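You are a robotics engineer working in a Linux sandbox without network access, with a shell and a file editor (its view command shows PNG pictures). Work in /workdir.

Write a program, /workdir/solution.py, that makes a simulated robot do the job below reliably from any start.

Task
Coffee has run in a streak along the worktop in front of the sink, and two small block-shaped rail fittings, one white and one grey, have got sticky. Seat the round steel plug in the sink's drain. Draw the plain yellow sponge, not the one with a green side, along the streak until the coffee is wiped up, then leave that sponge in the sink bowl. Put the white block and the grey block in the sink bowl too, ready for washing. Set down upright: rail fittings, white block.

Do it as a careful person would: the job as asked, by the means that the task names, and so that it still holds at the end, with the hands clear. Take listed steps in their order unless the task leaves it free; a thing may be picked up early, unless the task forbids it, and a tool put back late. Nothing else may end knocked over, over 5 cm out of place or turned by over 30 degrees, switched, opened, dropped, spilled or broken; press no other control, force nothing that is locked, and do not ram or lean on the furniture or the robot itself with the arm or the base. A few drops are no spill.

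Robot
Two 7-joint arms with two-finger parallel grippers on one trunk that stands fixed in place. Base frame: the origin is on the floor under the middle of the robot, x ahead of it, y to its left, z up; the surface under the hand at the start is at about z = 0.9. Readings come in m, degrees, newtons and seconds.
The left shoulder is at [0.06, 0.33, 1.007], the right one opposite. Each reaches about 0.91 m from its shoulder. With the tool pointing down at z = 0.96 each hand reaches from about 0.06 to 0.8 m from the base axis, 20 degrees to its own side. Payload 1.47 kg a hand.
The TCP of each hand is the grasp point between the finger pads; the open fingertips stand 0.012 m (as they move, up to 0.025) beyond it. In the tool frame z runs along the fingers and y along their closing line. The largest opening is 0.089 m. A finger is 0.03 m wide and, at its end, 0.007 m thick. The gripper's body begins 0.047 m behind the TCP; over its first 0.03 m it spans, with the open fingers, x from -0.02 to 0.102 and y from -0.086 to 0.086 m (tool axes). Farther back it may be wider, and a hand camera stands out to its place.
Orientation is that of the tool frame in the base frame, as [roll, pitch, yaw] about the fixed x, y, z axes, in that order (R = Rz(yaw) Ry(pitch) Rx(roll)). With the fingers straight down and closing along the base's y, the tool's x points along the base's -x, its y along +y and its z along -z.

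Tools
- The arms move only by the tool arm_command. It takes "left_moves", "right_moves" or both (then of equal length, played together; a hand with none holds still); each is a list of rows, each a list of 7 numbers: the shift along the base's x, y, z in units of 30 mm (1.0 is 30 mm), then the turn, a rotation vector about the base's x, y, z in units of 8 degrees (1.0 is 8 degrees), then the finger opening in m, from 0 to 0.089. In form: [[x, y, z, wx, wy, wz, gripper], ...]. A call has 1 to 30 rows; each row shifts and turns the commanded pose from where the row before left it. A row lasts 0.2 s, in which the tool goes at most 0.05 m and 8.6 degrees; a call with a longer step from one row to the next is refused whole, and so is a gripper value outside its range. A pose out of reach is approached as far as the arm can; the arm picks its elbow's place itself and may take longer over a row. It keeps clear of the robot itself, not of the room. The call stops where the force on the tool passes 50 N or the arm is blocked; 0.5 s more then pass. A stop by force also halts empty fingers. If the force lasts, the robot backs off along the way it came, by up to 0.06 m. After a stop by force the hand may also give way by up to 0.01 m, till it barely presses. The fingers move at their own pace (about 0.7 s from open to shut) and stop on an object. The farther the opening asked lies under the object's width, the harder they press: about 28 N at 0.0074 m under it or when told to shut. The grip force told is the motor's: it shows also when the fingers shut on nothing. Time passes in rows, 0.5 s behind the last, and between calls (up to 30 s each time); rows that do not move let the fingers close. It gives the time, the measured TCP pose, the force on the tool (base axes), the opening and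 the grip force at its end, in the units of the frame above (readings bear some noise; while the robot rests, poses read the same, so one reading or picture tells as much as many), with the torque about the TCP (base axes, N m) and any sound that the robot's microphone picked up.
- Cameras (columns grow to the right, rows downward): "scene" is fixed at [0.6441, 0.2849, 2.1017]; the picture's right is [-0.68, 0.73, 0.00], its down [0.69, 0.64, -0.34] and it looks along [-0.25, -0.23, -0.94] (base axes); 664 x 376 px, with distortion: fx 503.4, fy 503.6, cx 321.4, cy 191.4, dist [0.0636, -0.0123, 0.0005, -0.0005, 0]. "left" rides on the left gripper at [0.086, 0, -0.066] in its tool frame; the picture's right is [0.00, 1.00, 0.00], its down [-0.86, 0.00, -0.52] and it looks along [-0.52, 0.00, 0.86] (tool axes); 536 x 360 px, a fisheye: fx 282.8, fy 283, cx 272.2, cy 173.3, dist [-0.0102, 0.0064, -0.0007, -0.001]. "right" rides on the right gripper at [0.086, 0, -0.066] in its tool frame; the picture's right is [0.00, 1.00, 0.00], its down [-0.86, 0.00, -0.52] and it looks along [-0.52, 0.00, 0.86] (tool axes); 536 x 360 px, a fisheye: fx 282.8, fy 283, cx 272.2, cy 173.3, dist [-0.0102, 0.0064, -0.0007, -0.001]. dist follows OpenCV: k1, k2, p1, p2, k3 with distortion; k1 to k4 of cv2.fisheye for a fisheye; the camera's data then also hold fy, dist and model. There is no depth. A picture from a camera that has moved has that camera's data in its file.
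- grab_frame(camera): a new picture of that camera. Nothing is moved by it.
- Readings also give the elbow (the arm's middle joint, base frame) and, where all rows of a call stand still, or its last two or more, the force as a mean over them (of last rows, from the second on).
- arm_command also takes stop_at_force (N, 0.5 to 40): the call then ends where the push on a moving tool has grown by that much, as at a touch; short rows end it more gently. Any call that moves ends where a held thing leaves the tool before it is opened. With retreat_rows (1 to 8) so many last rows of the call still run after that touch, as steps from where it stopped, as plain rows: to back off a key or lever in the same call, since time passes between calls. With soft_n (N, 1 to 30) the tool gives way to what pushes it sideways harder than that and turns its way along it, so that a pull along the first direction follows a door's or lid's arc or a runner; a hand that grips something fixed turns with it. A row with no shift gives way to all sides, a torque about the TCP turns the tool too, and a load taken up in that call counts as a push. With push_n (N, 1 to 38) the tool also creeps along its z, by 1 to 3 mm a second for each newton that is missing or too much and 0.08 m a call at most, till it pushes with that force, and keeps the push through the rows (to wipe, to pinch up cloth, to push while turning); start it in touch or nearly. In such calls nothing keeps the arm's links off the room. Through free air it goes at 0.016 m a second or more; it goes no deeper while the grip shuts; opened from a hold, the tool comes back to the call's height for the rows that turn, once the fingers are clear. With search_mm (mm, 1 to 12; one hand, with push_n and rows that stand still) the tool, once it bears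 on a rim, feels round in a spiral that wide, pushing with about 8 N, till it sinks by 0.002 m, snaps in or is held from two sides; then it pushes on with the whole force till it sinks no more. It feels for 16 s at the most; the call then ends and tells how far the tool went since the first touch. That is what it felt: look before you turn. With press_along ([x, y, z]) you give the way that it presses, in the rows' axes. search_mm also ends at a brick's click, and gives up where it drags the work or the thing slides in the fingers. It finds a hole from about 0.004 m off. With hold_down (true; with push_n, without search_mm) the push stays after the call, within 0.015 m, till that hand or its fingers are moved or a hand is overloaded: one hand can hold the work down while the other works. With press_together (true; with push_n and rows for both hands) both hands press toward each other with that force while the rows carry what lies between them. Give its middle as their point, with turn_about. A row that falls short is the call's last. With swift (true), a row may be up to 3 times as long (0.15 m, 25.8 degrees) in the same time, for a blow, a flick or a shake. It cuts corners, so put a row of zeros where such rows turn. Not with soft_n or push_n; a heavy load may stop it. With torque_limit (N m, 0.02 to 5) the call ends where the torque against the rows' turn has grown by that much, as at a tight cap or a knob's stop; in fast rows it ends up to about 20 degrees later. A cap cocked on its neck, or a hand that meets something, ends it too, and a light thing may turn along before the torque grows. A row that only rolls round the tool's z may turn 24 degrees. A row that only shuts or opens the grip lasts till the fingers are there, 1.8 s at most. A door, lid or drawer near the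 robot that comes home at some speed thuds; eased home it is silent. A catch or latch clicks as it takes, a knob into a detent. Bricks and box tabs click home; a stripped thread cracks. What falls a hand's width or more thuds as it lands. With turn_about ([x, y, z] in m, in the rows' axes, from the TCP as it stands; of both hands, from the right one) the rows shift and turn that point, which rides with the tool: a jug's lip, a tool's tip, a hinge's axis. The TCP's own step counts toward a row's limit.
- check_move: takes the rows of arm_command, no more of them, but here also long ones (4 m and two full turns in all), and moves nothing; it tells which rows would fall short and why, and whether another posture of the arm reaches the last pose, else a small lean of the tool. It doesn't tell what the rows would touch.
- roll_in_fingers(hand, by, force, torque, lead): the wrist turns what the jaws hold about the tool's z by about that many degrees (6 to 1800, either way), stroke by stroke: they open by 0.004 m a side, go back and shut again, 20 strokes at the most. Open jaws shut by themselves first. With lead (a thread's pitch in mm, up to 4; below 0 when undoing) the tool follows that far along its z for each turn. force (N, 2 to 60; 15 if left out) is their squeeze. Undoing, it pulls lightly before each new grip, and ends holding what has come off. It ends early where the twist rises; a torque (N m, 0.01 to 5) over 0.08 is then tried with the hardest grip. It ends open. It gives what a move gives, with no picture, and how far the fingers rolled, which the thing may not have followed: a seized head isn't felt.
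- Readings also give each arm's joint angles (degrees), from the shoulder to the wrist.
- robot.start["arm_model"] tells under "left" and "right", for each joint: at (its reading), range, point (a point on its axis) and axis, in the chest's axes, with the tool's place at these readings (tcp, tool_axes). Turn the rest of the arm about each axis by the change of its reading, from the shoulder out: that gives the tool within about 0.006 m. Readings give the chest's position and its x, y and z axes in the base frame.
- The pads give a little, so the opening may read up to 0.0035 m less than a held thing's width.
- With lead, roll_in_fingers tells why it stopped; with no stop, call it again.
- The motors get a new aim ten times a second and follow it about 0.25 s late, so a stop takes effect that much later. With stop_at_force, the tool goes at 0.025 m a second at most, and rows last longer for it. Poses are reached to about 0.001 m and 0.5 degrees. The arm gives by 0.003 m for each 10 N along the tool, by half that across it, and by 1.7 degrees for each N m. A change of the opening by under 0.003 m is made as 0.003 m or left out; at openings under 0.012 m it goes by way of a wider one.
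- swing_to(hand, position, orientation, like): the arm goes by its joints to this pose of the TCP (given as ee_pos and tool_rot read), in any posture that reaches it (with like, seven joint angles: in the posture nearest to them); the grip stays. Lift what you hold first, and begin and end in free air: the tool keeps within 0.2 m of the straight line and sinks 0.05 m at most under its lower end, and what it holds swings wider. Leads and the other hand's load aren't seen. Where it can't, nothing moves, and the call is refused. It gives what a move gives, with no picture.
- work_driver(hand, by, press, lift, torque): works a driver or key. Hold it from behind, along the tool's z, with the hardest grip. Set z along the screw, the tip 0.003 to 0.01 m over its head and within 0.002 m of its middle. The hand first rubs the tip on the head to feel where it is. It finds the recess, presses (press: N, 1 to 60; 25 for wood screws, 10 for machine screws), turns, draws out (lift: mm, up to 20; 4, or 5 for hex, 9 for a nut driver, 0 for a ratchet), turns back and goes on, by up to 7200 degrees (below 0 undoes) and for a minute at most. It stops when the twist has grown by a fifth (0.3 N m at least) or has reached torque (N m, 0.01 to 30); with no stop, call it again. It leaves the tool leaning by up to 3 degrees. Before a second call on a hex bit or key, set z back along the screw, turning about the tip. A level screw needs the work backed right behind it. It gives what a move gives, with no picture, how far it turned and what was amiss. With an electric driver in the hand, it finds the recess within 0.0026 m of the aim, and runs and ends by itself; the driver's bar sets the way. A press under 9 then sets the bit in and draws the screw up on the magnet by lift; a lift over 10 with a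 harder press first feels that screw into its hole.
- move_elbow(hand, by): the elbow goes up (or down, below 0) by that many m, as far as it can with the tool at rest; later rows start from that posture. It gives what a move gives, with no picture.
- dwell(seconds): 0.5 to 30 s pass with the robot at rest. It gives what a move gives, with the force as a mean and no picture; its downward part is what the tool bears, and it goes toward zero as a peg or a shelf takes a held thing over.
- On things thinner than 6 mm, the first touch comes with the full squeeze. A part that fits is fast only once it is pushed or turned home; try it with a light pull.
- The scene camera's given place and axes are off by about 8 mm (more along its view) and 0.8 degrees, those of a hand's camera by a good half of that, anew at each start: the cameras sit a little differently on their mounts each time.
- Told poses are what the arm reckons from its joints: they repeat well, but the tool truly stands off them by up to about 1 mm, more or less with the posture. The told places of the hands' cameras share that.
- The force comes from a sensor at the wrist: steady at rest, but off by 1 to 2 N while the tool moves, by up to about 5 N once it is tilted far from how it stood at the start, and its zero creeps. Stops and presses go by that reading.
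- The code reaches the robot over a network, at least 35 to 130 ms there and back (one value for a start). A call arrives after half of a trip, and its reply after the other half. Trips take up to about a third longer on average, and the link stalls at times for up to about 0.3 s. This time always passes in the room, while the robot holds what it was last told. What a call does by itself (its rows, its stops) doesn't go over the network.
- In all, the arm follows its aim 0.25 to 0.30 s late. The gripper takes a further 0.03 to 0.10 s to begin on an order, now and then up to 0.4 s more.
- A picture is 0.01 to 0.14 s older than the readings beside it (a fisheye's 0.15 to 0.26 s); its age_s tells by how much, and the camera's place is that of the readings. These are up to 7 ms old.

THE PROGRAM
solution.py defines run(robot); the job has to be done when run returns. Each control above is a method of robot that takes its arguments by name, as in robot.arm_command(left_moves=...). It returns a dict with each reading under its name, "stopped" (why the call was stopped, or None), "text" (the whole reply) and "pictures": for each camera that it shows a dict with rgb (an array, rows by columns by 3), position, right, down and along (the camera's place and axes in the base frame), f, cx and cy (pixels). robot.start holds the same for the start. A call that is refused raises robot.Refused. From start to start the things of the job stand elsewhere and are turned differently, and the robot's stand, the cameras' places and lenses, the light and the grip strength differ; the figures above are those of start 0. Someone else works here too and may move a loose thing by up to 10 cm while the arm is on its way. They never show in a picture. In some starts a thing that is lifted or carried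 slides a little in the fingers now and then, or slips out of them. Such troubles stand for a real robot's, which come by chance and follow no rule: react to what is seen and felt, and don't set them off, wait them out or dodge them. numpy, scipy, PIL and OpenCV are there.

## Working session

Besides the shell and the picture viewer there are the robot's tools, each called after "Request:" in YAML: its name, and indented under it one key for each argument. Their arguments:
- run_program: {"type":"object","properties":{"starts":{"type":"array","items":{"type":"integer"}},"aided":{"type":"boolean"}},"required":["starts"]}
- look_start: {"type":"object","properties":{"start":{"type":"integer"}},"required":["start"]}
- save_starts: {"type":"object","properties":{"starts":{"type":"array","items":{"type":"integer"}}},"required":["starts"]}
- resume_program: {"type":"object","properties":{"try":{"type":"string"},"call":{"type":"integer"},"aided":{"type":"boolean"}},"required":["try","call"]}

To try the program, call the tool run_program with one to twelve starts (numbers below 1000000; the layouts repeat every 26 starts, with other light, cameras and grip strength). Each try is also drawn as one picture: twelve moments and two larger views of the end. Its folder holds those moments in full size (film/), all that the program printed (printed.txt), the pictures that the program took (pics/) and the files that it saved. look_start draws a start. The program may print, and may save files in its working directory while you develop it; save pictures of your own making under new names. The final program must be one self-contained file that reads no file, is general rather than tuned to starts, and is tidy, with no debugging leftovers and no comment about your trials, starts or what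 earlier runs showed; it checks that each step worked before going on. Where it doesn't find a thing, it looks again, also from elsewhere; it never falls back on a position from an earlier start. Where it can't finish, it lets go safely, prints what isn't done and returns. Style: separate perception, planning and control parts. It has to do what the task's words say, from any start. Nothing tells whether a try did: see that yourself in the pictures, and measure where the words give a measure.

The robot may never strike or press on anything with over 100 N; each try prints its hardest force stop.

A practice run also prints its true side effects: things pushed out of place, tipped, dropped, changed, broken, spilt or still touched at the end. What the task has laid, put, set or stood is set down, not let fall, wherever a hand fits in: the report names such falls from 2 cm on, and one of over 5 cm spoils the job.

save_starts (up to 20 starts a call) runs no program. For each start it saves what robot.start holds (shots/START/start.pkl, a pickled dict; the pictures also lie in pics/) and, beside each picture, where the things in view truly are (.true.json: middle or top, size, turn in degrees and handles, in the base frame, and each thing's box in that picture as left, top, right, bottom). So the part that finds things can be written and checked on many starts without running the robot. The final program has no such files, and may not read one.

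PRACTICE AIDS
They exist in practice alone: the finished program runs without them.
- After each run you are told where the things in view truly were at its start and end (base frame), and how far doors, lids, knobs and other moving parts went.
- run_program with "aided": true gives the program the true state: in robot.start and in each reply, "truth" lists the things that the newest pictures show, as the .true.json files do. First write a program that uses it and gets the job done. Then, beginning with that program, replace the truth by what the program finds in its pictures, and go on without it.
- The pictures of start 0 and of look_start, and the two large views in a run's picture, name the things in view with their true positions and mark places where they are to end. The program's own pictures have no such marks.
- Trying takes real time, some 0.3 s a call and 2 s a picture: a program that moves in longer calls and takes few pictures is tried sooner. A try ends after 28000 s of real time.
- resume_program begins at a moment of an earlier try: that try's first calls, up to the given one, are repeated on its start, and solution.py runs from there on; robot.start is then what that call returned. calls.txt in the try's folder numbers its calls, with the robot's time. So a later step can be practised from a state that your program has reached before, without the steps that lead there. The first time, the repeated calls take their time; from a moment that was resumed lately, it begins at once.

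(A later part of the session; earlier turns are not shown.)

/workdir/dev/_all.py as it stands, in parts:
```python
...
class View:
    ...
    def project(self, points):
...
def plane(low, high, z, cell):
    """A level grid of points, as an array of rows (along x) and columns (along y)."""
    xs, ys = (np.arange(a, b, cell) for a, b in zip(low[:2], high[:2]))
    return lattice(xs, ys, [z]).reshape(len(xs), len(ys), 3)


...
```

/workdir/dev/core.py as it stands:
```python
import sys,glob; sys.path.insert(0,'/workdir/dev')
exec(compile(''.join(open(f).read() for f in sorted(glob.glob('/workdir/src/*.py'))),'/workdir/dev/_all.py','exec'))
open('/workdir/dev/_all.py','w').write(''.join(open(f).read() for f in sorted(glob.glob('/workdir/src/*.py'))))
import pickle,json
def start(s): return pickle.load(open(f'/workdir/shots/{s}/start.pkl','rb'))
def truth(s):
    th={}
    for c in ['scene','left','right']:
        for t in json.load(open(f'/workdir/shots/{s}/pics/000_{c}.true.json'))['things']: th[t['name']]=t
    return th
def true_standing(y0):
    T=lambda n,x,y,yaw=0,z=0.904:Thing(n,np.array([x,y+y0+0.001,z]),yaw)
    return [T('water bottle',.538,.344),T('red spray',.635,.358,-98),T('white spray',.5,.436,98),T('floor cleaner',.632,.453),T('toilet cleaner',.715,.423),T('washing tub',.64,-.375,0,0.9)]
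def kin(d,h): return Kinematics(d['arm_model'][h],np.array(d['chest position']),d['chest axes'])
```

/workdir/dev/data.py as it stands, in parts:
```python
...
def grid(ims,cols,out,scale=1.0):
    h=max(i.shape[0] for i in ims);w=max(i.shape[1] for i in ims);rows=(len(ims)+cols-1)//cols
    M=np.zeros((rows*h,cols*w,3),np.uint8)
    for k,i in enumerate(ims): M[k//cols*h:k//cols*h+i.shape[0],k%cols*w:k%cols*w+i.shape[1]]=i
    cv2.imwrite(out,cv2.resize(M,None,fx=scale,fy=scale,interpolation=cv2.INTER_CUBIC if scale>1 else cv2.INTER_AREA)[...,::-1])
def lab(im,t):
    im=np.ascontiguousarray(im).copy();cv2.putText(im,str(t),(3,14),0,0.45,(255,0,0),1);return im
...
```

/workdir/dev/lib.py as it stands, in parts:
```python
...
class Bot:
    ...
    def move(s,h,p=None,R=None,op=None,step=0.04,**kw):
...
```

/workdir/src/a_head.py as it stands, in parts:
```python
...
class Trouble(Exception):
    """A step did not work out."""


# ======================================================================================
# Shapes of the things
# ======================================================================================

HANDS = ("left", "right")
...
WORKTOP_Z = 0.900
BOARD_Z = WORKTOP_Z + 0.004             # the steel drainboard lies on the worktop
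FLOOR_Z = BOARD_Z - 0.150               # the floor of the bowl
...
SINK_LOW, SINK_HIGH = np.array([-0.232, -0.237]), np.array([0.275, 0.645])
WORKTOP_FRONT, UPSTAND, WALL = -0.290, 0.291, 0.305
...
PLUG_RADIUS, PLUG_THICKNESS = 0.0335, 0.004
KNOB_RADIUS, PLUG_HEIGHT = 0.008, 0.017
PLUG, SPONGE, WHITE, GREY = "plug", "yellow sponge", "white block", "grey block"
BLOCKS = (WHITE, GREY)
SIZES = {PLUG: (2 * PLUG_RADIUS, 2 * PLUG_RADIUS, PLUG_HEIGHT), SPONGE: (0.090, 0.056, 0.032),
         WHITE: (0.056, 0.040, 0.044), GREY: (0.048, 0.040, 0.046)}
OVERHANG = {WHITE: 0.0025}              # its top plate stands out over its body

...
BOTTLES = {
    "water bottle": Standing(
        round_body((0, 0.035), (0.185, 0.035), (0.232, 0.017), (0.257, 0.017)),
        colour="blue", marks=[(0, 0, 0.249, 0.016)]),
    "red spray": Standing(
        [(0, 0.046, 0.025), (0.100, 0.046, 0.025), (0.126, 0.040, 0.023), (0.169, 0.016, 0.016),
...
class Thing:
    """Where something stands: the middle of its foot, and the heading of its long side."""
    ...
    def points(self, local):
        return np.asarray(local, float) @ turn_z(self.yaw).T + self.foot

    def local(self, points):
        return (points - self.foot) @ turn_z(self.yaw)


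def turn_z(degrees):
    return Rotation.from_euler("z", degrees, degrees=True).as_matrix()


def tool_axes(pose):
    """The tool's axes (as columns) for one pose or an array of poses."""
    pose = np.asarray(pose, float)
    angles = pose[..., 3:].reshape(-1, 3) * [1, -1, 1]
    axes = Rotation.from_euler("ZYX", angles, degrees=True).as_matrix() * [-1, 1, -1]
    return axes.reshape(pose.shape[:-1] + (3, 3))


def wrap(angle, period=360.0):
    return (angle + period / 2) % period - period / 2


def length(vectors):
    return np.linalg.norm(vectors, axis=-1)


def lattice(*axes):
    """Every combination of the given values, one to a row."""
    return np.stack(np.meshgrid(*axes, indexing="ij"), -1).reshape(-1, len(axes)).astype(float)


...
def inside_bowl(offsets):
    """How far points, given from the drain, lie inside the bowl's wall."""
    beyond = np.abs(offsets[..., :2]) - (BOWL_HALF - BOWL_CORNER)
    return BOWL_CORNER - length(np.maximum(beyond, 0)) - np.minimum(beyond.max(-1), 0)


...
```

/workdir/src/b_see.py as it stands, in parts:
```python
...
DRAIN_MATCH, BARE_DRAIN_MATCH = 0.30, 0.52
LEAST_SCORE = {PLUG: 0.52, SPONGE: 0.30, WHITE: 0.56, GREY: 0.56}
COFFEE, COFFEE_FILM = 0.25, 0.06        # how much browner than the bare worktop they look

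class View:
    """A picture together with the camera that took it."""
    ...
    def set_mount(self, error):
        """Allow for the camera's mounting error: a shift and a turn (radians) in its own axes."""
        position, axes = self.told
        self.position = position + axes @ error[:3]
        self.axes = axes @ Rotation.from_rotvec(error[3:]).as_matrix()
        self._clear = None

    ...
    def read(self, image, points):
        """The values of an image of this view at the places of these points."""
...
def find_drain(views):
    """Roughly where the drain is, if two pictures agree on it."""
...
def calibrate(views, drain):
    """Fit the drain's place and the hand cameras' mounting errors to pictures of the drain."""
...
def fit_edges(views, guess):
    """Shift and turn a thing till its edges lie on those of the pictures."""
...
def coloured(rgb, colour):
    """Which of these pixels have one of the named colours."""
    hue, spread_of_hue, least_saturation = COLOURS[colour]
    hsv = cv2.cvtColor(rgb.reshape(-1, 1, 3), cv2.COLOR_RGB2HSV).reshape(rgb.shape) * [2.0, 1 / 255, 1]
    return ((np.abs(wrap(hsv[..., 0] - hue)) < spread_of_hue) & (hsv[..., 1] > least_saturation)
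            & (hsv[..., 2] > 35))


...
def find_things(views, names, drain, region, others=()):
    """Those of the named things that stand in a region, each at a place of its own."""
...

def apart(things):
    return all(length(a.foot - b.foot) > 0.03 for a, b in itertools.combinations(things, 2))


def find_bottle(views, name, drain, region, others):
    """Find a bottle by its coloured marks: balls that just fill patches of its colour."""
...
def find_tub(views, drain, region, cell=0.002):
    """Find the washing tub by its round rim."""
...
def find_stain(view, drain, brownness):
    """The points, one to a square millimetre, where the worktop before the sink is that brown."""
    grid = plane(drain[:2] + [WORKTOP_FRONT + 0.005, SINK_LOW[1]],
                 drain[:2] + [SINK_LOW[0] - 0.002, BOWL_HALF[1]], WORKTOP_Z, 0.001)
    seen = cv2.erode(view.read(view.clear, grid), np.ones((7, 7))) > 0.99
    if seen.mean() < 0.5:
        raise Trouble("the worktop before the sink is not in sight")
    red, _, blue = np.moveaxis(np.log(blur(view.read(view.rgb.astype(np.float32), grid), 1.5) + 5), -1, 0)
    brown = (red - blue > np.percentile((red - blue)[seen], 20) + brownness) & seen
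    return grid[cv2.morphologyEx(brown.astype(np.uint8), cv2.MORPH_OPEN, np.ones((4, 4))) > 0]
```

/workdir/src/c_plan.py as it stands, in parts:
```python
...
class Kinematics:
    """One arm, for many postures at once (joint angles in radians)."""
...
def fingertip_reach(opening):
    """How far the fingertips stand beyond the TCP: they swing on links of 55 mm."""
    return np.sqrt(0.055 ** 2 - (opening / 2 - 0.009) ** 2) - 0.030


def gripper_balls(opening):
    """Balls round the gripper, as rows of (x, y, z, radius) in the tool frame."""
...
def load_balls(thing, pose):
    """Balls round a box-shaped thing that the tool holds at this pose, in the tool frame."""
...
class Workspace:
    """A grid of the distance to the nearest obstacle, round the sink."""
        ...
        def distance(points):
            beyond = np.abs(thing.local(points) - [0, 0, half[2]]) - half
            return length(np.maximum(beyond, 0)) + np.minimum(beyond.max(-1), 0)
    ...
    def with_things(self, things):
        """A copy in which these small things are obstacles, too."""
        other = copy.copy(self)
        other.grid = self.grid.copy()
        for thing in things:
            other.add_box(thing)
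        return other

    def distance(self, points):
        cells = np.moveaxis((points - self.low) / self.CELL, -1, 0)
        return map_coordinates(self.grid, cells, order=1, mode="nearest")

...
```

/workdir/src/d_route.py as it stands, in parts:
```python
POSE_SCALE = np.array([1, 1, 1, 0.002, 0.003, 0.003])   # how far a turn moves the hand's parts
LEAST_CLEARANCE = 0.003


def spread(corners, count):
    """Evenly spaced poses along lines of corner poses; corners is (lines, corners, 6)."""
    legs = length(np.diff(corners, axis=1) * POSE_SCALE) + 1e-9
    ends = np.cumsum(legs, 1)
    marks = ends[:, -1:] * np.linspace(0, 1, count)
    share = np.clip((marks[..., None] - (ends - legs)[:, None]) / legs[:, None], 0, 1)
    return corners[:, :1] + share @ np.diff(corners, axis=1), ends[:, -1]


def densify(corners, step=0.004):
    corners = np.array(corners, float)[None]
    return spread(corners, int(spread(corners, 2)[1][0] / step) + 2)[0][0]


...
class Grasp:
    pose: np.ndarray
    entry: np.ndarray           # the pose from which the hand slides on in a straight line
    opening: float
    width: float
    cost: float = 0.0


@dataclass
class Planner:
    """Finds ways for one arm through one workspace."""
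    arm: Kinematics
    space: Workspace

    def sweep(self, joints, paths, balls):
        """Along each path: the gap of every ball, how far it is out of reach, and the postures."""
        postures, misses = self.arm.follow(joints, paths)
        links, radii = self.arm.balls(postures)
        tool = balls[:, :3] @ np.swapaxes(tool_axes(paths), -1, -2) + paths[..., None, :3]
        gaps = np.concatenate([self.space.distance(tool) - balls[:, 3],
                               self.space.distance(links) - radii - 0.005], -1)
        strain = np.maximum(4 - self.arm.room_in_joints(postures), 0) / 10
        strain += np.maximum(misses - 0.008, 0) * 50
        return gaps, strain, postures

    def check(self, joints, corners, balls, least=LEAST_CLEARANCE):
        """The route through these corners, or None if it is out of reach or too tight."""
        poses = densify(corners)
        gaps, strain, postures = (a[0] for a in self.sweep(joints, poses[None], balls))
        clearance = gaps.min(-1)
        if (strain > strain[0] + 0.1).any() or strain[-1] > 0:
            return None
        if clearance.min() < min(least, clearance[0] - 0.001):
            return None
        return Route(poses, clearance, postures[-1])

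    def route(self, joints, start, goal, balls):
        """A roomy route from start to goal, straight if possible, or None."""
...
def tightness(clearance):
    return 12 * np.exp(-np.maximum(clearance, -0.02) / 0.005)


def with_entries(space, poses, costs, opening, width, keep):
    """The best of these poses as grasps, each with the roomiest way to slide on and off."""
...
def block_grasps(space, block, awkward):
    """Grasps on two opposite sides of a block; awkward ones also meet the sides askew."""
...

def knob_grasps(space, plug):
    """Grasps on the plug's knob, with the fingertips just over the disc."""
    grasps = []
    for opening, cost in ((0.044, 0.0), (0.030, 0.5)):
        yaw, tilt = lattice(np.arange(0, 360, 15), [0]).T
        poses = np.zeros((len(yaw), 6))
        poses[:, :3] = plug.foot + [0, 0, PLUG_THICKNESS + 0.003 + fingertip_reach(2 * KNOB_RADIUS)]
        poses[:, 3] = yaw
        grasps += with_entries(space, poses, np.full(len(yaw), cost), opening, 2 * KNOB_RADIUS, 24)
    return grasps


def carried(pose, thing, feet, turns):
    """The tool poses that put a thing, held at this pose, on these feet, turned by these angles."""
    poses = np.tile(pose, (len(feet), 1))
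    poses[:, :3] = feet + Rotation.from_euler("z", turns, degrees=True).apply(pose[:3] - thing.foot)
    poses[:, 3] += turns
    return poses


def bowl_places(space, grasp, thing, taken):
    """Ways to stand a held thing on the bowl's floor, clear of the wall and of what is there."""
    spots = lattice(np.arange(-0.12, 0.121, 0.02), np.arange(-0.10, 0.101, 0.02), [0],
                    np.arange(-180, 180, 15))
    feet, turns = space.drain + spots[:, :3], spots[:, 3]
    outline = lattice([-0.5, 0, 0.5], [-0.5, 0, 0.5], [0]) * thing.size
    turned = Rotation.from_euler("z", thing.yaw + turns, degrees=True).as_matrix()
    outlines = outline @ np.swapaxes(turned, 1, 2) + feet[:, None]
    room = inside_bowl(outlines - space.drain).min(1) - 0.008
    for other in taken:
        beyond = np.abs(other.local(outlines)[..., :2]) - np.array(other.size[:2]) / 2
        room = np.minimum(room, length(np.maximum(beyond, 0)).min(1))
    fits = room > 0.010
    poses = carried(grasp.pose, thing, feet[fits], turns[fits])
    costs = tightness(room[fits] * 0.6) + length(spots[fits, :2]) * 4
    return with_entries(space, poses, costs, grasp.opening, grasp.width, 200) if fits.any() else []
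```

```bash
cd /workdir && python3 - <<'EOF'
p='/workdir/src/b_see.py';s=open(p).read()
s=s.replace('''LEAST_SCORE = {PLUG: 0.52, SPONGE: 0.30, WHITE: 0.56, GREY: 0.56}
''','''LEAST_SCORE = {PLUG: 0.50, SPONGE: 0.30, WHITE: 0.56, GREY: 0.56}
CLOSE_SCORE = {PLUG: 0.42, SPONGE: 0.45, WHITE: 0.60, GREY: 0.60}
''')
s=s.replace('''def apart(things):''','''def still_there(view, thing):
    """Whether a close view shows a thing where it was found."""
    fit = fit_edges([view], thing)
    return fit.score > CLOSE_SCORE[thing.name] and length(fit.foot - thing.foot) < 0.006


def apart(things):''')
s=s.replace('''    seen = cv2.erode(view.read(view.clear, grid), np.ones((7, 7))) > 0.99
''','''    clear = view.read(view.clear, grid) * ~coloured(view.read(view.rgb, grid), "yellow")
    seen = cv2.erode(clear, np.ones((7, 7))) > 0.99
''')
open(p,'w').write(s)

p='/workdir/src/d_route.py';s=open(p).read()
s=s.replace('''    cost: float = 0.0


@dataclass
class Planner:''','''    cost: float = 0.0

    def way_out(self):
        return [self.pose, raised(self.pose, 0.008), self.entry]


@dataclass
class Hold:
    """A thing in the fingers: where it stood, and how it was taken from there."""
    thing: Thing
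    grasp: Grasp

    def balls(self):
        return np.vstack([gripper_balls(self.grasp.width), load_balls(self.thing, self.grasp.pose)])

    def poses(self, feet, turns):
        """The tool poses that put the thing on these feet, turned by these angles."""
        arm = self.grasp.pose[:3] - self.thing.foot
        poses = np.tile(self.grasp.pose, (len(feet), 1))
        poses[:, :3] = feet + Rotation.from_euler("z", turns, degrees=True).apply(arm)
        poses[:, 3] += turns
        return poses

    def thing_at(self, pose):
        """Where the thing stands once it is let go at this pose."""
        turn = pose[3] - self.grasp.pose[3]
        foot = pose[:3] + turn_z(turn) @ (self.thing.foot - self.grasp.pose[:3])
        return replace(self.thing, foot=foot, yaw=self.thing.yaw + turn)


@dataclass
class Planner:''')
s=s.replace('''def spread(corners, count):''','''def raised(pose, height):
    return pose + np.array([0, 0, height, 0, 0, 0])


def spread(corners, count):''')
s=s.replace('''LEAST_CLEARANCE = 0.003
''','''LEAST_CLEARANCE = 0.003
HOVER = 0.030                                           # from here a load is lowered by touch
''')
a=s.index('def knob_grasps')
s=s[:a]+'''def knob_grasps(space, plug):
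    """Grasps on the plug's knob, with the fingertips just over the disc."""
    width = 2 * KNOB_RADIUS
    x, y, z = plug.foot + [0, 0, PLUG_THICKNESS + 0.003 + fingertip_reach(width)]
    poses = lattice([x], [y], [z], np.arange(0, 360, 15), [0], [0])
    return [grasp for opening, cost in ((0.044, 0.0), (0.030, 0.5))
            for grasp in with_entries(space, poses, np.full(len(poses), cost), opening, width, 24)]


def sponge_grasps(space, sponge):
    """Grasps across the sponge that leave its lower part free to wipe with."""
    shifts, yaws = lattice([0, -0.012, 0.012], [0, 180]).T
    poses = np.zeros((len(shifts), 6))
    poses[:, :3] = sponge.points(lattice(shifts, [0], [0.010 + fingertip_reach(SQUASHED_SPONGE)]))
    poses[:, 3] = sponge.yaw + yaws
    return [grasp for opening, cost in ((0.080, 0.0), (0.066, 1.0))
            for grasp in with_entries(space, poses, cost + np.abs(shifts) * 80, opening,
                                      SQUASHED_SPONGE, len(poses))]


def drain_places(space, hold):
    """Ways to lay the held plug on the drain."""
    turns = np.arange(-180.0, 180, 15)
    poses = hold.poses(np.tile(space.drain, (len(turns), 1)), turns)
    return with_entries(space, poses, 0 * turns, hold.grasp.opening, hold.grasp.width, len(turns))


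def bowl_places(space, hold, others):
    """Ways to stand a held thing on the bowl's floor, clear of the wall and of what is there."""
    thing, grasp = hold.thing, hold.grasp
    spots = lattice(np.arange(-0.12, 0.121, 0.02), np.arange(-0.10, 0.101, 0.02), [0],
                    np.arange(-180, 180, 15))
    feet, turns = space.drain + spots[:, :3], spots[:, 3]
    outline = lattice([-0.5, 0, 0.5], [-0.5, 0, 0.5], [0]) * thing.size
    turned = Rotation.from_euler("z", thing.yaw + turns, degrees=True).as_matrix()
    outlines = outline @ np.swapaxes(turned, 1, 2) + feet[:, None]
    room = inside_bowl(outlines - space.drain).min(1) - 0.008
    for other in others:
        if inside_bowl(other.foot - space.drain) > 0:
            beyond = np.abs(other.local(outlines)[..., :2]) - np.array(other.size[:2]) / 2
            room = np.minimum(room, length(np.maximum(beyond, 0)).min(1))
    costs = tightness(room * 0.6) + length(spots[:, :2]) * 4
    if thing.name == SPONGE:            # it goes to its own side, which leaves room for the blocks
        costs += 20 * spots[:, 1]
    fits = room > 0.010
    if not fits.any():
        return []
    return with_entries(space, hold.poses(feet[fits], turns[fits]), costs[fits], grasp.opening,
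                        grasp.width, 200)


def plan_put(planner, joints, start, hold, others):
    """A place in the bowl for what is held and the route to just over it, or None."""
    if hold.thing.name == PLUG:
        places = drain_places(planner.space, hold)
    else:
        places = bowl_places(planner.space, hold, others)
    for place in planner.ranked(joints, start, places)[:4]:
        route = planner.route(joints, start, raised(place.pose, HOVER), hold.balls())
        if route:
            return place, route
    return None


def plan_pick(planner, joints, start, thing, others, failed):
    """A grasp from which the thing gets into the bowl, and the route to its entry, or None.

    Grasps that are much like one of the failed poses come last."""
    def ranked(grasps):
        for grasp in grasps:
            grasp.cost += 10 * sum(pose_distance(grasp.pose, pose) < 0.035 for pose in failed)
        return planner.ranked(joints, start, grasps)

    space = planner.space
    if thing.name in BLOCKS:
        grasps = ranked(block_grasps(space, thing, awkward=False))
        if not grasps or grasps[0].cost > 2:
            grasps += ranked(block_grasps(space, thing, awkward=True))
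    else:
        grasps = ranked((knob_grasps if thing.name == PLUG else sponge_grasps)(space, thing))
    around = Planner(planner.arm, space.with_things([thing]))
    for grasp in sorted(grasps, key=lambda g: g.cost)[:12]:
        hold, balls = Hold(thing, grasp), gripper_balls(grasp.opening)
        there = around.route(joints, start, grasp.entry, balls)
        onto = there and planner.check(there.joints, [grasp.entry, grasp.pose], balls)
        away = onto and planner.check(onto.joints, grasp.way_out(), hold.balls())
        if away and plan_put(planner, away.joints, grasp.entry, hold, others):
            return grasp, there
    return None


def pose_distance(first, second):
    change = first - second
    return length(np.concatenate([change[:3], wrap(change[3:])]) * POSE_SCALE)


def wiping_stroke(hold, drain, stain, inward):
    """The first and last pose of a stroke along the stain, with the sponge lengthwise."""
    lane = drain[0] + (WORKTOP_FRONT + SINK_LOW[0]) / 2 + inward
    ends = stain[:, 1].min() + 0.022, stain[:, 1].max() - 0.005
    turn = -90 - hold.grasp.pose[3]
    return hold.poses(lattice([lane], ends, [WORKTOP_Z]), np.full(2, turn))
'''
s=s.replace("sponge.points(lattice(shifts, [0], [0.010 + fingertip_reach(SQUASHED_SPONGE)]))","sponge.points(lattice(shifts, [0], [0.010 + fingertip_reach(SQUASHED_SPONGE)]))")
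open(p,'w').write(s)

p='/workdir/src/a_head.py';s=open(p).read()
s=s.replace('''OVERHANG = ''','''SQUASHED_SPONGE = 0.045                 # its width in the fingers
OVERHANG = ''')
s=s.replace('''    """A step did not work out."""
''','''    """A step did not work out."""


class OutOfReach(Trouble):
    """There is no room for the hand round a thing."""
''')
open(p,'w').write(s)
EOF
cat > src/e_control.py <<'EOF'

# ======================================================================================
# Control
# ======================================================================================

OPEN = 0.089
SQUEEZED = {PLUG: 0.008, SPONGE: 0.040, WHITE: 0.025, GREY: 0.025}      # the openings asked for
LEAST_GRIP = 3.0                        # newtons; fingers that reach their opening read less


class Hand:
    """Moves one arm and keeps track of its readings and of what it holds."""

    def __init__(self, robot, name):
        self.robot, self.name = robot, name
        start = robot.start
        self.arm = Kinematics(start["arm_model"][name], np.array(start["chest position"]),
                              start["chest axes"])
        self.mount = np.zeros(6)        # its camera's mounting error
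        self.grip = OPEN
        self.hold = None
        self._note(start, 0.0)

    def _note(self, reply, rough_yaw):
        turn = Rotation.from_euler("xyz", reply[f"{self.name}_tool_rot"], degrees=True)
        angles = Rotation.from_matrix(turn.as_matrix() * [-1, 1, -1]).as_euler("ZYX", degrees=True)
        self.pose = np.array([*reply[f"{self.name}_ee_pos"], rough_yaw + wrap(angles[0] - rough_yaw),
                              -angles[1], angles[2]])
        self.joints = np.radians(reply[f"{self.name}_joint angles"])
        self.opening = reply[f"{self.name}_opening"]
        self.gripping = reply[f"{self.name}_finger_force"] > LEAST_GRIP

    def _call(self, control, rough_yaw, **arguments):
        try:
            reply = control(**arguments)
        except self.robot.Refused as refusal:
            raise Trouble(f"the robot refused: {refusal}") from refusal
        self._note(reply, rough_yaw)
        if self.hold and not self.gripping:
            name, self.hold = self.hold.thing.name, None
            raise Trouble(f"the {name} slipped out of the fingers")
        return reply["stopped"]

    def balls(self):
        return self.hold.balls() if self.hold else gripper_balls(self.opening)

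    def step_through(self, poses, **options):
        """Go through these poses, one to a row. Tells why the arm stopped early, if it did."""
        poses = np.vstack([self.pose, poses])
        turns = Rotation.from_matrix(tool_axes(poses))
        rows = np.column_stack([np.diff(poses[:, :3], axis=0) / 0.030,
                                (turns[1:] * turns[:-1].inv()).as_rotvec(degrees=True) / 8,
                                np.full(len(poses) - 1, self.grip)])
        for first in range(0, len(rows), 30):
            yaws = poses[first:first + 31, 3]
            stopped = self._call(self.robot.arm_command, (yaws.min() + yaws.max()) / 2,
                                 **{f"{self.name}_moves": rows[first:first + 30].tolist()}, **options)
            if stopped:
                return stopped
        return None

    def _arrive(self, goal, stopped):
        if stopped:
            raise Trouble(f"the {self.name} arm was stopped on its way: {stopped}")
        if pose_distance(self.pose, goal) > 0.012:
            raise Trouble(f"the {self.name} arm fell short of its goal")

    def slide_to(self, pose, step=0.010, **options):
        self._arrive(pose, self.step_through(densify([self.pose, pose], step)[1:], **options))

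    def feel_toward(self, pose, force, step=0.003):
        """Go slowly toward a pose. Tells whether a touch ended the move."""
        return bool(self.step_through(densify([self.pose, pose], step)[1:], stop_at_force=force))

    def follow(self, route):
        """Go along a planned route, the slower the tighter it is."""
        room = minimum_filter1d(route.clearance, 15, mode="nearest")[1:]
        steps = np.diff(route.poses, axis=0)
        rows = np.maximum(length(steps * POSE_SCALE) / np.clip(1.3 * room, 0.006, 0.036),
                          np.abs(steps[:, 3:]).sum(1) / 7.5)
        clock = np.concatenate([[0], np.cumsum(rows + 1e-9)])
        ticks = np.linspace(0, clock[-1], int(clock[-1]) + 2)[1:]
        poses = np.column_stack([np.interp(ticks, clock, column) for column in route.poses.T])
        self._arrive(route.poses[-1], self.step_through(poses))

    def set_grip(self, opening):
        if opening != self.grip:
            self.grip = float(opening)
            self.step_through([self.pose])

    def view(self, picture):
        view = View(picture, self.name, self.pose, self.balls())
        view.set_mount(self.mount)
        return view

    def look(self):
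        self._call(self.robot.dwell, self.pose[3], seconds=0.5)
        return self.view(self.robot.grab_frame(camera=self.name)["pictures"][self.name])

    def take(self, thing, grasp):
        """From the grasp's entry: close on the thing and come back with it, or else without it."""
        try:
            if self.feel_toward(grasp.pose, 5, step=0.006) and length((self.pose - grasp.pose)[:3]) > 0.008:
                raise Trouble(f"the fingers met something on their way round the {thing.name}")
            self.set_grip(SQUEEZED[thing.name])
            if not self.gripping or abs(self.opening - grasp.width) > 0.010:
                raise Trouble(f"the fingers got no proper hold of the {thing.name}")
            self.hold = Hold(thing, replace(grasp, pose=self.pose))
            for pose in self.hold.grasp.way_out()[1:]:
                self.slide_to(pose)
        finally:
            if not self.hold:
                self.release(grasp.opening, grasp.entry)

    def set_down(self, place):
        """From over the place: lower the load till it stands, let go and draw back."""
        if not self.feel_toward(raised(place.pose, -0.015), 4):
            raise Trouble(f"the {self.hold.thing.name} did not come to stand")
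        self.release(place.opening, place.entry)

    def release(self, opening, retreat):
        self.hold = None
        self.set_grip(opening)
        self.slide_to(retreat)

    def wipe(self, start, end):
        """From over the start: bring the sponge down, draw it along with a steady push, lift it."""
        self.slide_to(raised(start, HOVER), step=0.015)
        try:
            if not self.feel_toward(raised(start, -0.012), 3):
                raise Trouble("the sponge did not meet the worktop")
            self.slide_to(raised(end, self.pose[2] - end[2]), step=0.012, push_n=7)
        finally:
            self.slide_to(raised(self.pose, 0.06), step=0.015)
EOF
cat > src/f_job.py <<'EOF'


# ======================================================================================
# The job
# ======================================================================================

@dataclass(frozen=True)
class Area:
    """A part of the kitchen: its corners and the poses to look at it from, given from the drain."""
    low: tuple
    high: tuple
    z: float
    hand: str
    viewpoints: list

    @property
    def region(self):
        return self.low, self.high, self.z


DRAINBOARD = Area((-0.30, 0.10), (0.28, 0.56), BOARD_Z, "left", [
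    (-0.08, 0.20, 0.46, 5, 0, 0), (0.04, 0.24, 0.48, 10, 12, 0), (-0.06, 0.22, 0.47, 20, 25, 0),
    (-0.12, 0.42, 0.47, 5, 0, 0), (-0.19, 0.24, 0.42, 5, 0, 0)])
BOTTLE_CORNER = Area((-0.22, 0.18), (0.29, 0.66), BOARD_Z, "left", [
    (-0.02, 0.40, 0.51, 5, 25, 0), (0.07, 0.25, 0.51, 35, 25, 0), (-0.03, 0.04, 0.39, 50, 22, 0)])
WORKTOP = Area((-0.30, -0.62), (0.30, 0.00), WORKTOP_Z, "right", [
    (-0.04, -0.20, 0.40, -25, 10, 0), (-0.09, -0.36, 0.42, -22, 10, 0), (-0.19, -0.14, 0.36, -5, -8, 0)])
BOWL = Area((-0.19, -0.17), (0.19, 0.17), FLOOR_Z, "left", [
    (-0.07, 0.03, 0.22, 5, 0, 0), (-0.08, -0.04, 0.30, 30, 0, 0), (-0.03, 0.02, 0.28, 70, 5, 0)])
DRAIN_VIEWPOINTS = {
    "left": [(-0.02, 0.04, 0.37, 45, 10, 0), (-0.02, 0, 0.20, 90, 0, 0), (0, 0, 0.11, 0, 20, 0)],
    "right": [(-0.02, -0.02, 0.15, -80, 0, 0), (-0.02, -0.04, 0.22, 0, 15, 0)]}
STAIN_VIEWPOINT = (-0.185, -0.13, 0.326, -5, -15, 0)
ELSEWHERE = {"left": np.array([(0, 0, 0, 0, 0, 0), (-0.03, -0.03, 0.02, 20, 5, 0), (-0.04, 0.03, 0.03, 40, -8, 0)]),
             "right": np.array([(0, 0, 0, 0, 0, 0), (-0.03, 0.03, 0.02, -20, 5, 0), (-0.04, -0.03, 0.03, -40, -8, 0)])}
PARKED = {"left": np.array([0.30, 0.40, 1.22, 10, 0, 0]), "right": np.array([0.30, -0.45, 1.17, -25, 0, 0])}
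UNSEEN_CORNERS = ((0.13, 0.47, (0.32, 0.36, 0.27)), (0.17, -0.45, (0.26, 0.38, 0.26)))

WIPE = "coffee"
STEPS = {PLUG: "seating the plug in the drain", WIPE: "wiping up the coffee",
         SPONGE: "leaving the sponge in the bowl", WHITE: "standing the white block in the bowl",
         GREY: "standing the grey block in the bowl"}
SEATED_WITHIN = 0.005
MOST_STROKES, MOST_SETBACKS = 6, 10


class Job:
    """Ties seeing, planning and moving together, and knows what is left to do."""

    def __init__(self, robot):
        self.robot = robot
        self.hands = {name: Hand(robot, name) for name in HANDS}
        self.drain = self.space = self.stain = None
        self.things = {}                # where the things that are not in a hand were last seen
        self.fresh = set()              # those that have been seen since anything happened near them
        self.failed_grasps = []
        self.order, self.done = list(STEPS), set()

    def hand_for(self, name):
        return self.hands["right" if name == SPONGE else "left"]

    def others(self, name=None):
        return [thing for thing in self.things.values() if thing.name != name]

    def planner(self, hand, without=None):
        return Planner(hand.arm, self.space.with_things(self.others(without)))

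    # ---- getting about

    def travel(self, hand, goal):
        route = self.planner(hand).route(hand.joints, hand.pose, goal, hand.balls())
        if route is None:
            raise OutOfReach(f"the {hand.name} arm has no free way")
        hand.follow(route)

    def park(self, hand):
        if pose_distance(hand.pose, PARKED[hand.name]) > 0.02:
            self.travel(hand, PARKED[hand.name])

    def make_room_for(self, hand):
        for other in self.hands.values():
            if other is not hand:
                self.park(other)

    def look_from(self, hand, viewpoints, shift=0):
        """Pictures from those of the viewpoints that the hand can get to."""
        self.make_room_for(hand)
        views = []
        for viewpoint in viewpoints:
            try:
                self.travel(hand, np.array([*self.drain, 0, 0, 0]) + viewpoint + shift)
            except OutOfReach:
                continue
            if not hand.hold:
                hand.set_grip(OPEN)
            views.append(hand.look())
        return views

    # ---- finding things

    def find_sink(self):
        """Find the drain roughly. Gives the pictures that it took."""
        pictures = self.robot.start["pictures"]
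        views = [View(pictures["scene"], "scene")]
        views += [hand.view(pictures[hand.name]) for hand in self.hands.values()]
        for turn in (20, 20, 20, None):
            self.drain = find_drain(views)
            if self.drain is not None:
                return views
            if turn:
                for hand, side in zip(self.hands.values(), (1, -1)):
                    hand.slide_to(hand.pose + [-0.02, 0.02 * side, 0.02, turn * side, 0, 0], step=0.012)
                    views.append(hand.look())
        raise Trouble("the sink's drain is not in sight")

    def get_bearings(self):
        """Find the sink, calibrate the hand cameras on its drain and map the tall things."""
        views = self.find_sink()
        unseen = [Thing("", np.array([*self.drain[:2] + (x, y), WORKTOP_Z]), size=size)
                  for x, y, size in UNSEEN_CORNERS]
        self.space = Workspace(self.drain, []).with_things(unseen)
        viewpoints = {"right": DRAIN_VIEWPOINTS["right"] + WORKTOP.viewpoints,
                      "left": DRAINBOARD.viewpoints + BOTTLE_CORNER.viewpoints + DRAIN_VIEWPOINTS["left"]}
        for attempt in range(len(ELSEWHERE["left"])):
            for name, poses in viewpoints.items():
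                views += self.look_from(self.hands[name], poses, ELSEWHERE[name][attempt])
            self.drain, mounts, sightings = calibrate(views, self.drain)
            own = {name: [view for view in views if view.camera == name] for name in HANDS}
            for name, hand in self.hands.items():
                hand.mount = mounts[name]
                for view in own[name]:
                    view.set_mount(hand.mount)
            standing = [find_tub(own["right"], self.drain, WORKTOP.region)]
            for name in BOTTLES:
                standing.append(find_bottle(own["left"], name, self.drain, BOTTLE_CORNER.region,
                                            list(filter(None, standing))))
            calibrated = min(sightings.count(name) for name in HANDS) >= 3
            if calibrated and all(standing):
                break
        if not calibrated:
            raise Trouble("the hand cameras do not see the drain")
        self.space = Workspace(self.drain, filter(None, standing))
        self.note(own["left"], [PLUG, *BLOCKS], DRAINBOARD)
        self.note(own["right"], [SPONGE], WORKTOP)

    def note(self, views, names, area):
        """Remember those of the named things that the pictures show in an area."""
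        unsought = [thing for thing in self.things.values() if thing.name not in names]
        found = find_things(views, names, self.drain, area.region, unsought) if views else []
        self.things.update({thing.name: thing for thing in found})
        self.fresh = self.fresh - set(names) | {thing.name for thing in found}

    def find(self, name):
        """Look for a thing in all the areas, and again from elsewhere, unless it was just seen."""
        areas = [WORKTOP, BOWL, DRAINBOARD] if name == SPONGE else [DRAINBOARD, BOWL, WORKTOP]
        for attempt, area in itertools.product(range(len(ELSEWHERE["left"])), areas):
            if name in self.fresh:
                break
            names = {name} | (set(BLOCKS) - self.done if area is DRAINBOARD else set())
            views = self.look_from(self.hands[area.hand], area.viewpoints, ELSEWHERE[area.hand][attempt])
            self.note(views, sorted(names), area)
        if name not in self.fresh:
            raise Trouble(f"the {name} is not to be found")
        return self.things[name]

    def look_for_stain(self, brownness):
        """The stained points of the worktop, from the first viewpoint that shows it."""
        hand = self.hands["right"]
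        for shift in ELSEWHERE["right"]:
            for view in self.look_from(hand, [STAIN_VIEWPOINT], shift):
                stain = find_stain(view, self.drain, brownness)
                if stain is not None:
                    return stain
        raise Trouble("the worktop before the sink is not in sight")

    # ---- handling things

    def pick_up(self, name):
        hand, doubted = self.hand_for(name), None
        for _ in range(4):
            thing = self.find(name)
            self.make_room_for(hand)
            plan = plan_pick(self.planner(hand, name), hand.joints, hand.pose, thing,
                             self.others(name), self.failed_grasps)
            self.fresh.discard(name)
            if plan is None:
                raise OutOfReach(f"there is no room for the hand round the {name}")
            grasp, route = plan
            hand.set_grip(grasp.opening)
            hand.follow(route)
            if still_there(hand.look(), thing) or (doubted and length(doubted.foot - thing.foot) < 0.004):
                self.failed_grasps.append(grasp.pose)
                hand.take(thing, grasp)
                self.failed_grasps.pop()
                del self.things[name]
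                return
            doubted = thing
        raise Trouble(f"the {name} does not stay in its place")

    def put_in_bowl(self, hand):
        hold = hand.hold
        self.make_room_for(hand)
        plan = plan_put(self.planner(hand), hand.joints, hand.pose, hold, self.others())
        if plan is None:
            raise Trouble(f"there is no room in the bowl for the {hold.thing.name}")
        place, route = plan
        hand.follow(route)
        hand.set_down(place)
        self.things[hold.thing.name] = hold.thing_at(place.pose)

    def check_bowl(self, name, hand):
        """See that this thing, and all that went into the bowl before it, stand as they should."""
        names, views = sorted(self.done - {WIPE} | {name}), [hand.look()]
        for shift in ELSEWHERE[hand.name]:
            views += self.look_from(hand, BOWL.viewpoints * MIRROR[hand.name], shift)
            self.note(views, names, BOWL)
            if self.fresh.issuperset(names):
                break
        amiss = set(names) - self.fresh
        if length(self.things[PLUG].foot - self.drain) > SEATED_WITHIN:
            amiss.add(PLUG)
        self.done = (self.done | {name}) - amiss
        self.fresh = self.fresh - set(BLOCKS)
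        if amiss:
            raise Trouble(f"not in its place in the bowl: {', '.join(sorted(amiss))}")

    def bring(self, name):
        hand = self.hand_for(name)
        if not hand.hold:
            self.pick_up(name)
        self.put_in_bowl(hand)
        self.check_bowl(name, hand)

    def wipe_up(self):
        """Wipe till the worktop looks clean after two strokes in a row."""
        hand = self.hand_for(SPONGE)
        if self.stain is None:
            stain = self.look_for_stain(COFFEE)
            if not len(stain):
                raise Trouble("there is no coffee in sight")
            self.stain = stain
        if not hand.hold:
            self.pick_up(SPONGE)
        clean_looks = 0
        for stroke in range(MOST_STROKES):
            start, end = wiping_stroke(hand.hold, self.drain, self.stain, 0.002 + 0.003 * (stroke % 2))
            self.travel(hand, raised(start, 0.08))
            hand.wipe(start, end)
            clean_looks = 0 if len(self.look_for_stain(COFFEE_FILM)) else clean_looks + 1
            if clean_looks == 2:
                break
        if not clean_looks and len(self.look_for_stain(COFFEE)):
            self.put_in_bowl(hand)
            raise Trouble("coffee is left on the worktop")
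        self.done.add(WIPE)

    # ---- the whole

    def left_to_do(self):
        return [step for step in self.order if step not in self.done]

    def work(self):
        self.get_bearings()
        setbacks = 0
        while self.left_to_do():
            step = self.left_to_do()[0]
            try:
                self.wipe_up() if step == WIPE else self.bring(step)
            except Trouble as trouble:
                print(f"Setback in {STEPS[step]}: {trouble}")
                setbacks += 1
                if setbacks == MOST_SETBACKS:
                    raise
                if isinstance(trouble, OutOfReach) and step in BLOCKS and not self.hand_for(step).hold:
                    self.order.append(self.order.pop(self.order.index(step)))

    def withdraw(self):
        """Set down whatever is still held, and take the hands away."""
        for hand in self.hands.values():
            try:
                if hand.hold:
                    opening, above = hand.hold.grasp.opening, hand.pose
                    if hand.feel_toward(raised(above, FLOOR_Z - above[2]), 4, step=0.005):
                        hand.release(opening, above)
                if self.space:
                    self.park(hand)
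            except Trouble as trouble:
                print(f"The {hand.name} hand is not clear: {trouble}")


def run(robot):
    job = Job(robot)
    try:
        job.work()
    except Trouble as trouble:
        print(f"Stopped: {trouble}")
    job.withdraw()
    for step in job.left_to_do():
        print(f"Not done: {STEPS[step]}")
EOF
python3 - <<'EOF'
p='/workdir/src/b_see.py';s=open(p).read()
s=s.replace('''        raise Trouble("the worktop before the sink is not in sight")
''','''        return None
''').replace('''    """The points, one to a square millimetre, where the worktop before the sink is that brown."""''','''    """The points where the worktop before the sink is that brown; None if it is not in sight."""''')
open(p,'w').write(s)
p='/workdir/src/f_job.py';s=open(p).read()
s=s.replace('''ELSEWHERE = {"left": np.array([(0, 0, 0, 0, 0, 0), (-0.03, -0.03, 0.02, 20, 5, 0), (-0.04, 0.03, 0.03, 40, -8, 0)]),
             "right": np.array([(0, 0, 0, 0, 0, 0), (-0.03, 0.03, 0.02, -20, 5, 0), (-0.04, -0.03, 0.03, -40, -8, 0)])}
''','''MIRROR = {"left": np.ones(6), "right": np.array([1, -1, 1, -1, 1, -1])}
SHIFTS = np.array([(0, 0, 0, 0, 0, 0), (-0.03, -0.03, 0.02, 20, 5, 0), (-0.04, 0.03, 0.03, 40, -8, 0)])
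''')
s=s.replace('''    def look_from(self, hand, viewpoints, shift=0):
        """Pictures from those of the viewpoints that the hand can get to."""''','''    def look_from(self, hand, viewpoints, shift):
        """Pictures from those of the viewpoints that the hand can get to, shifted a little."""''')
s=s.replace("+ viewpoint + shift)","+ viewpoint + shift * MIRROR[hand.name])")
s=s.replace('''        for attempt in range(len(ELSEWHERE["left"])):
''','''        for shift in SHIFTS:
''').replace("poses, ELSEWHERE[name][attempt])","poses, shift)")
s=s.replace('''for attempt, area in itertools.product(range(len(ELSEWHERE["left"])), areas):''','''for shift, area in itertools.product(SHIFTS, areas):''').replace("area.viewpoints, ELSEWHERE[area.hand][attempt])","area.viewpoints, shift)")
s=s.replace('for shift in ELSEWHERE["right"]:','for shift in SHIFTS:').replace("for shift in ELSEWHERE[hand.name]:","for shift in SHIFTS:")
open(p,'w').write(s)
EOF
grep -n ELSEWHERE src/*.py; cat > dev/t.py <<'EOF'
from core import *
import time
def true_standing(y0):
    T=lambda n,x,y,yaw=0,z=0.904:Thing(n,np.array([x,y+y0+0.001,z]),yaw)
    return [T('water bottle',.538,.344),T('red spray',.635,.358,-98),T('white spray',.5,.431,88),T('floor cleaner',.621,.453),T('toilet cleaner',.715,.423),T('washing tub',.64,-.379,0,0.9)]
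def setup(s):
    th=truth(s);d=start(s);dr=np.array(th['sink drain']['top']);W=Workspace(dr,true_standing(dr[1]));K=kin(d,'left')
    mk=lambda n,m:Thing(m,np.array(th[n]['centre'][:2]+[.904]),th[n]['yaw'],SIZES[m])
    T={PLUG:mk('sink plug',PLUG),WHITE:mk('rail bracket',WHITE),GREY:mk('rail end block',GREY)}
    home=np.r_[dr,0,0,0]+DRAINBOARD.viewpoints[-1];q=Planner(K,W).route(K.rest,np.r_[K.tcp,0,0,0],home,gripper_balls(.089)).joints
    return dr,W,K,T,home,q
def one(dr,W,K,T,home,q,n):
    t0=time.time();others=[t for k,t in T.items() if k!=n];P=Planner(K,W.with_things(others))
    plan=plan_pick(P,q,home,T[n],others,[])
    if not plan: return None,'%s FAIL %.0fs'%(n[:3],time.time()-t0)
    g,r=plan;h=Hold(T[n],g);on=P.check(r.joints,[g.entry,g.pose],gripper_balls(g.opening));pl,r2=plan_put(P,r.joints,g.entry,h,others)
    return h.thing_at(pl.pose),'%s c%.1f %s sk%.0f clr%s %.0fs'%(n[:3],g.cost,np.round(g.pose[3:]).astype(int),wrap(g.pose[3]-T[n].yaw,90) if n!=PLUG else 0,[int(x.clearance.min()*1000) for x in(r,on,r2)],time.time()-t0)
if __name__=='__main__':
  for s in map(int,sys.argv[1:]):
    dr,W,K,T,home,q=setup(s);o=[]
    for n in (PLUG,WHITE,GREY):
        t,m=one(dr,W,K,T,home,q,n);o.append(m)
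        if t: T[n]=t
        if n==PLUG: T[SPONGE]=Thing(SPONGE,dr+[-.08,-.06,0],0,SIZES[SPONGE])
    print(s,' | '.join(o),flush=True)
EOF
cd dev; (OMP_NUM_THREADS=1 python3 t.py 0 1 2 3 4 5 6 7 8 9 10 11 12 > /tmp/a.txt 2>&1 & sleep 2; OMP_NUM_THREADS=1 python3 t.py 13 14 15 16 17 18 19 20 21 22 23 24 25 > /tmp/b.txt 2>&1; wait); cat /tmp/a.txt /tmp/b.txt
```

```text
0 plu c2.4 [0 0 0] sk0 clr[29, 8, 29] 3s | whi c0.5 [14  0  0] sk0 clr[29, 19, 20] 3s | gre c1.9 [144 -20  -5] sk0 clr[19, 15, 19] 5s
1 plu c2.4 [0 0 0] sk0 clr[29, 8, 29] 3s | whi c0.7 [14 15  0] sk0 clr[29, 18, 29] 3s | gre c2.0 [22 40  0] sk0 clr[29, 16, 23] 3s
2 plu c2.4 [0 0 0] sk0 clr[29, 8, 29] 3s | whi c0.6 [25  0  0] sk0 clr[28, 19, 15] 3s | gre c6.2 [73 -5  5] sk-14 clr[8, 8, 8] 6s
3 plu c2.4 [0 0 0] sk0 clr[29, 8, 29] 3s | whi c0.6 [28  0  0] sk0 clr[29, 19, 19] 3s | gre c4.3 [134 -25 -10] sk7 clr[14, 13, 2] 5s
4 plu c2.4 [0 0 0] sk0 clr[29, 8, 29] 3s | whi c0.5 [23  5  0] sk0 clr[29, 20, 28] 3s | gre c1.3 [142 -15   0] sk0 clr[18, 15, 18] 3s
5 plu c2.4 [0 0 0] sk0 clr[29, 8, 29] 3s | whi c0.8 [42 15  0] sk0 clr[29, 22, 29] 3s | gre c8.4 [151 -40 -10] sk0 clr[6, 5, 7] 5s
6 plu c2.4 [0 0 0] sk0 clr[29, 8, 29] 3s | whi c0.7 [41  5  0] sk0 clr[28, 18, 19] 3s | gre c8.7 [140 -25 -10] sk14 clr[8, 6, 10] 5s
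7 plu c2.4 [0 0 0] sk0 clr[29, 8, 29] 3s | whi c0.5 [5 0 0] sk0 clr[29, 19, 22] 3s | gre c7.8 [ 57  20 -10] sk0 clr[16, 4, 9] 5s
8 plu c2.4 [0 0 0] sk0 clr[29, 8, 29] 3s | whi c0.8 [-9 20  0] sk0 clr[29, 17, 29] 3s | gre c2.8 [53 10  5] sk0 clr[17, 10, 19] 5s
9 plu c2.4 [0 0 0] sk0 clr[29, 8, 29] 3s | whi c1.0 [-13   5   0] sk0 clr[23, 18, 26] 4s | gre c0.5 [-16   0   0] sk0 clr[29, 20, 20] 3s
10 plu c2.4 [0 0 0] sk0 clr[29, 8, 29] 3s | whi c0.8 [43 15  0] sk0 clr[29, 21, 29] 3s | gre c0.8 [79 15  0] sk0 clr[29, 18, 29] 3s
11 plu c2.4 [0 0 0] sk0 clr[29, 8, 29] 3s | whi c0.7 [10 15  0] sk0 clr[29, 18, 29] 3s | gre c4.4 [344  -5   0] sk-14 clr[6, 10, 10] 6s
12 plu c2.4 [0 0 0] sk0 clr[29, 8, 29] 3s | whi c0.5 [3 0 0] sk0 clr[29, 19, 23] 3s | gre c5.9 [83 10  0] sk0 clr[8, 4, 8] 5s
13 plu c2.4 [0 0 0] sk0 clr[29, 8, 29] 3s | whi c0.4 [0 0 0] sk0 clr[29, 21, 29] 3s | gre c2.6 [97 15 -5] sk-14 clr[21, 14, 21] 4s
14 plu c2.4 [0 0 0] sk0 clr[29, 8, 29] 3s | whi c0.4 [0 0 0] sk0 clr[29, 21, 29] 3s | gre c1.6 [85  0  0] sk14 clr[18, 17, 18] 5s
15 plu c2.4 [0 0 0] sk0 clr[29, 8, 29] 3s | whi c0.5 [26  0  0] sk0 clr[29, 21, 26] 3s | gre c5.5 [61 -5  5] sk0 clr[7, 7, 4] 6s
16 plu c2.4 [0 0 0] sk0 clr[29, 8, 29] 3s | whi c1.5 [341  20   0] sk0 clr[29, 17, 29] 5s | gre c1.9 [29 40  0] sk0 clr[20, 13, 26] 3s
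17 plu c2.4 [0 0 0] sk0 clr[29, 8, 29] 3s | whi c0.5 [32  0  0] sk0 clr[29, 21, 29] 3s | gre c2.4 [89 20 -5] sk-14 clr[17, 16, 17] 4s
18 plu c2.4 [0 0 0] sk0 clr[29, 8, 29] 3s | whi c0.4 [0 0 0] sk0 clr[29, 21, 29] 3s | gre c1.9 [170  -5  -5] sk-7 clr[15, 13, 23] 6s
19 plu c2.4 [0 0 0] sk0 clr[29, 8, 29] 3s | whi c0.4 [0 0 0] sk0 clr[29, 21, 29] 3s | gre c2.6 [18 40  0] sk-7 clr[25, 14, 7] 4s
20 plu c2.4 [0 0 0] sk0 clr[29, 8, 29] 3s | whi c0.8 [42 15  0] sk0 clr[29, 22, 29] 3s | gre c4.7 [54 20  0] sk21 clr[21, 11, 21] 5s
21 plu FAIL 0s | whi c0.8 [64 10  0] sk0 clr[27, 17, 28] 3s | gre FAIL 1s
22 plu c2.4 [0 0 0] sk0 clr[29, 8, 29] 3s | whi c0.6 [15  0  0] sk0 clr[20, 18, 20] 3s | gre c4.8 [148 -25  -5] sk-7 clr[10, 8, 7] 5s
23 plu c2.4 [0 0 0] sk0 clr[29, 8, 29] 3s | whi c0.6 [ 7 10  0] sk0 clr[29, 19, 27] 3s | gre c4.3 [90  0  0] sk0 clr[13, 8, 15] 4s
24 plu c2.4 [0 0 0] sk0 clr[29, 8, 29] 3s | whi c0.4 [4 0 0] sk0 clr[27, 21, 27] 3s | gre c1.0 [70 15  0] sk0 clr[29, 15, 29] 3s
25 plu c2.4 [0 0 0] sk0 clr[29, 8, 29] 3s | whi c0.6 [-17   0   0] sk0 clr[29, 19, 19] 3s | gre FAIL 1s
```

```bash
cd /workdir/dev && cat > t8.py <<'EOF'
from t import *
from data import grid,lab
ims=[]
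for s in (21,25,5):
    dr,W,K,T,home,q=setup(s)
    print(s,{k:(np.round(t.foot-dr,3)[:2].tolist(),t.yaw) for k,t in T.items()})
    S=W.with_things(T.values())
    for z in (0.03,0.06,0.095):
        g=plane(dr[:2]+[-.05,.08],dr[:2]+[.31,.44],.904+z,0.001);d=S.distance(g)
        im=np.clip(d*4000+60,0,255).astype(np.uint8);im[d<0]=0;im=np.stack([im]*3,-1)
        for t in T.values():
            loc=np.abs(t.local(g))[...,:2]-np.array(t.size[:2])/2;im[np.abs(loc.max(-1))<0.001]=(255,0,0)
        ims.append(lab(im[::-1,::-1],f'{s} z{z}'))
    d=start(s);v=View(d['pictures']['scene'],'scene');qx=v.project(T[GREY].foot).astype(int);r=60
    ims.append(cv2.warpAffine(v.rgb,np.array([[3.,0,180-3*qx[0]],[0,3,180-3*qx[1]]]),(360,360),flags=cv2.INTER_CUBIC))
grid(ims,4,'m1.png')
EOF
OMP_NUM_THREADS=1 python3 t8.py
```

```text
21 {'plug': ([0.075, 0.231], 152.0), 'white block': ([-0.04, 0.326], -116.0), 'grey block': ([0.175, 0.266], 113.0)}
25 {'plug': ([-0.14, 0.229], -90.0), 'white block': ([-0.046, 0.235], 163.0), 'grey block': ([0.252, 0.337], 57.0)}
5 {'plug': ([-0.14, 0.229], -90.0), 'white block': ([-0.035, 0.313], -138.0), 'grey block': ([0.156, 0.217], 151.0)}
```

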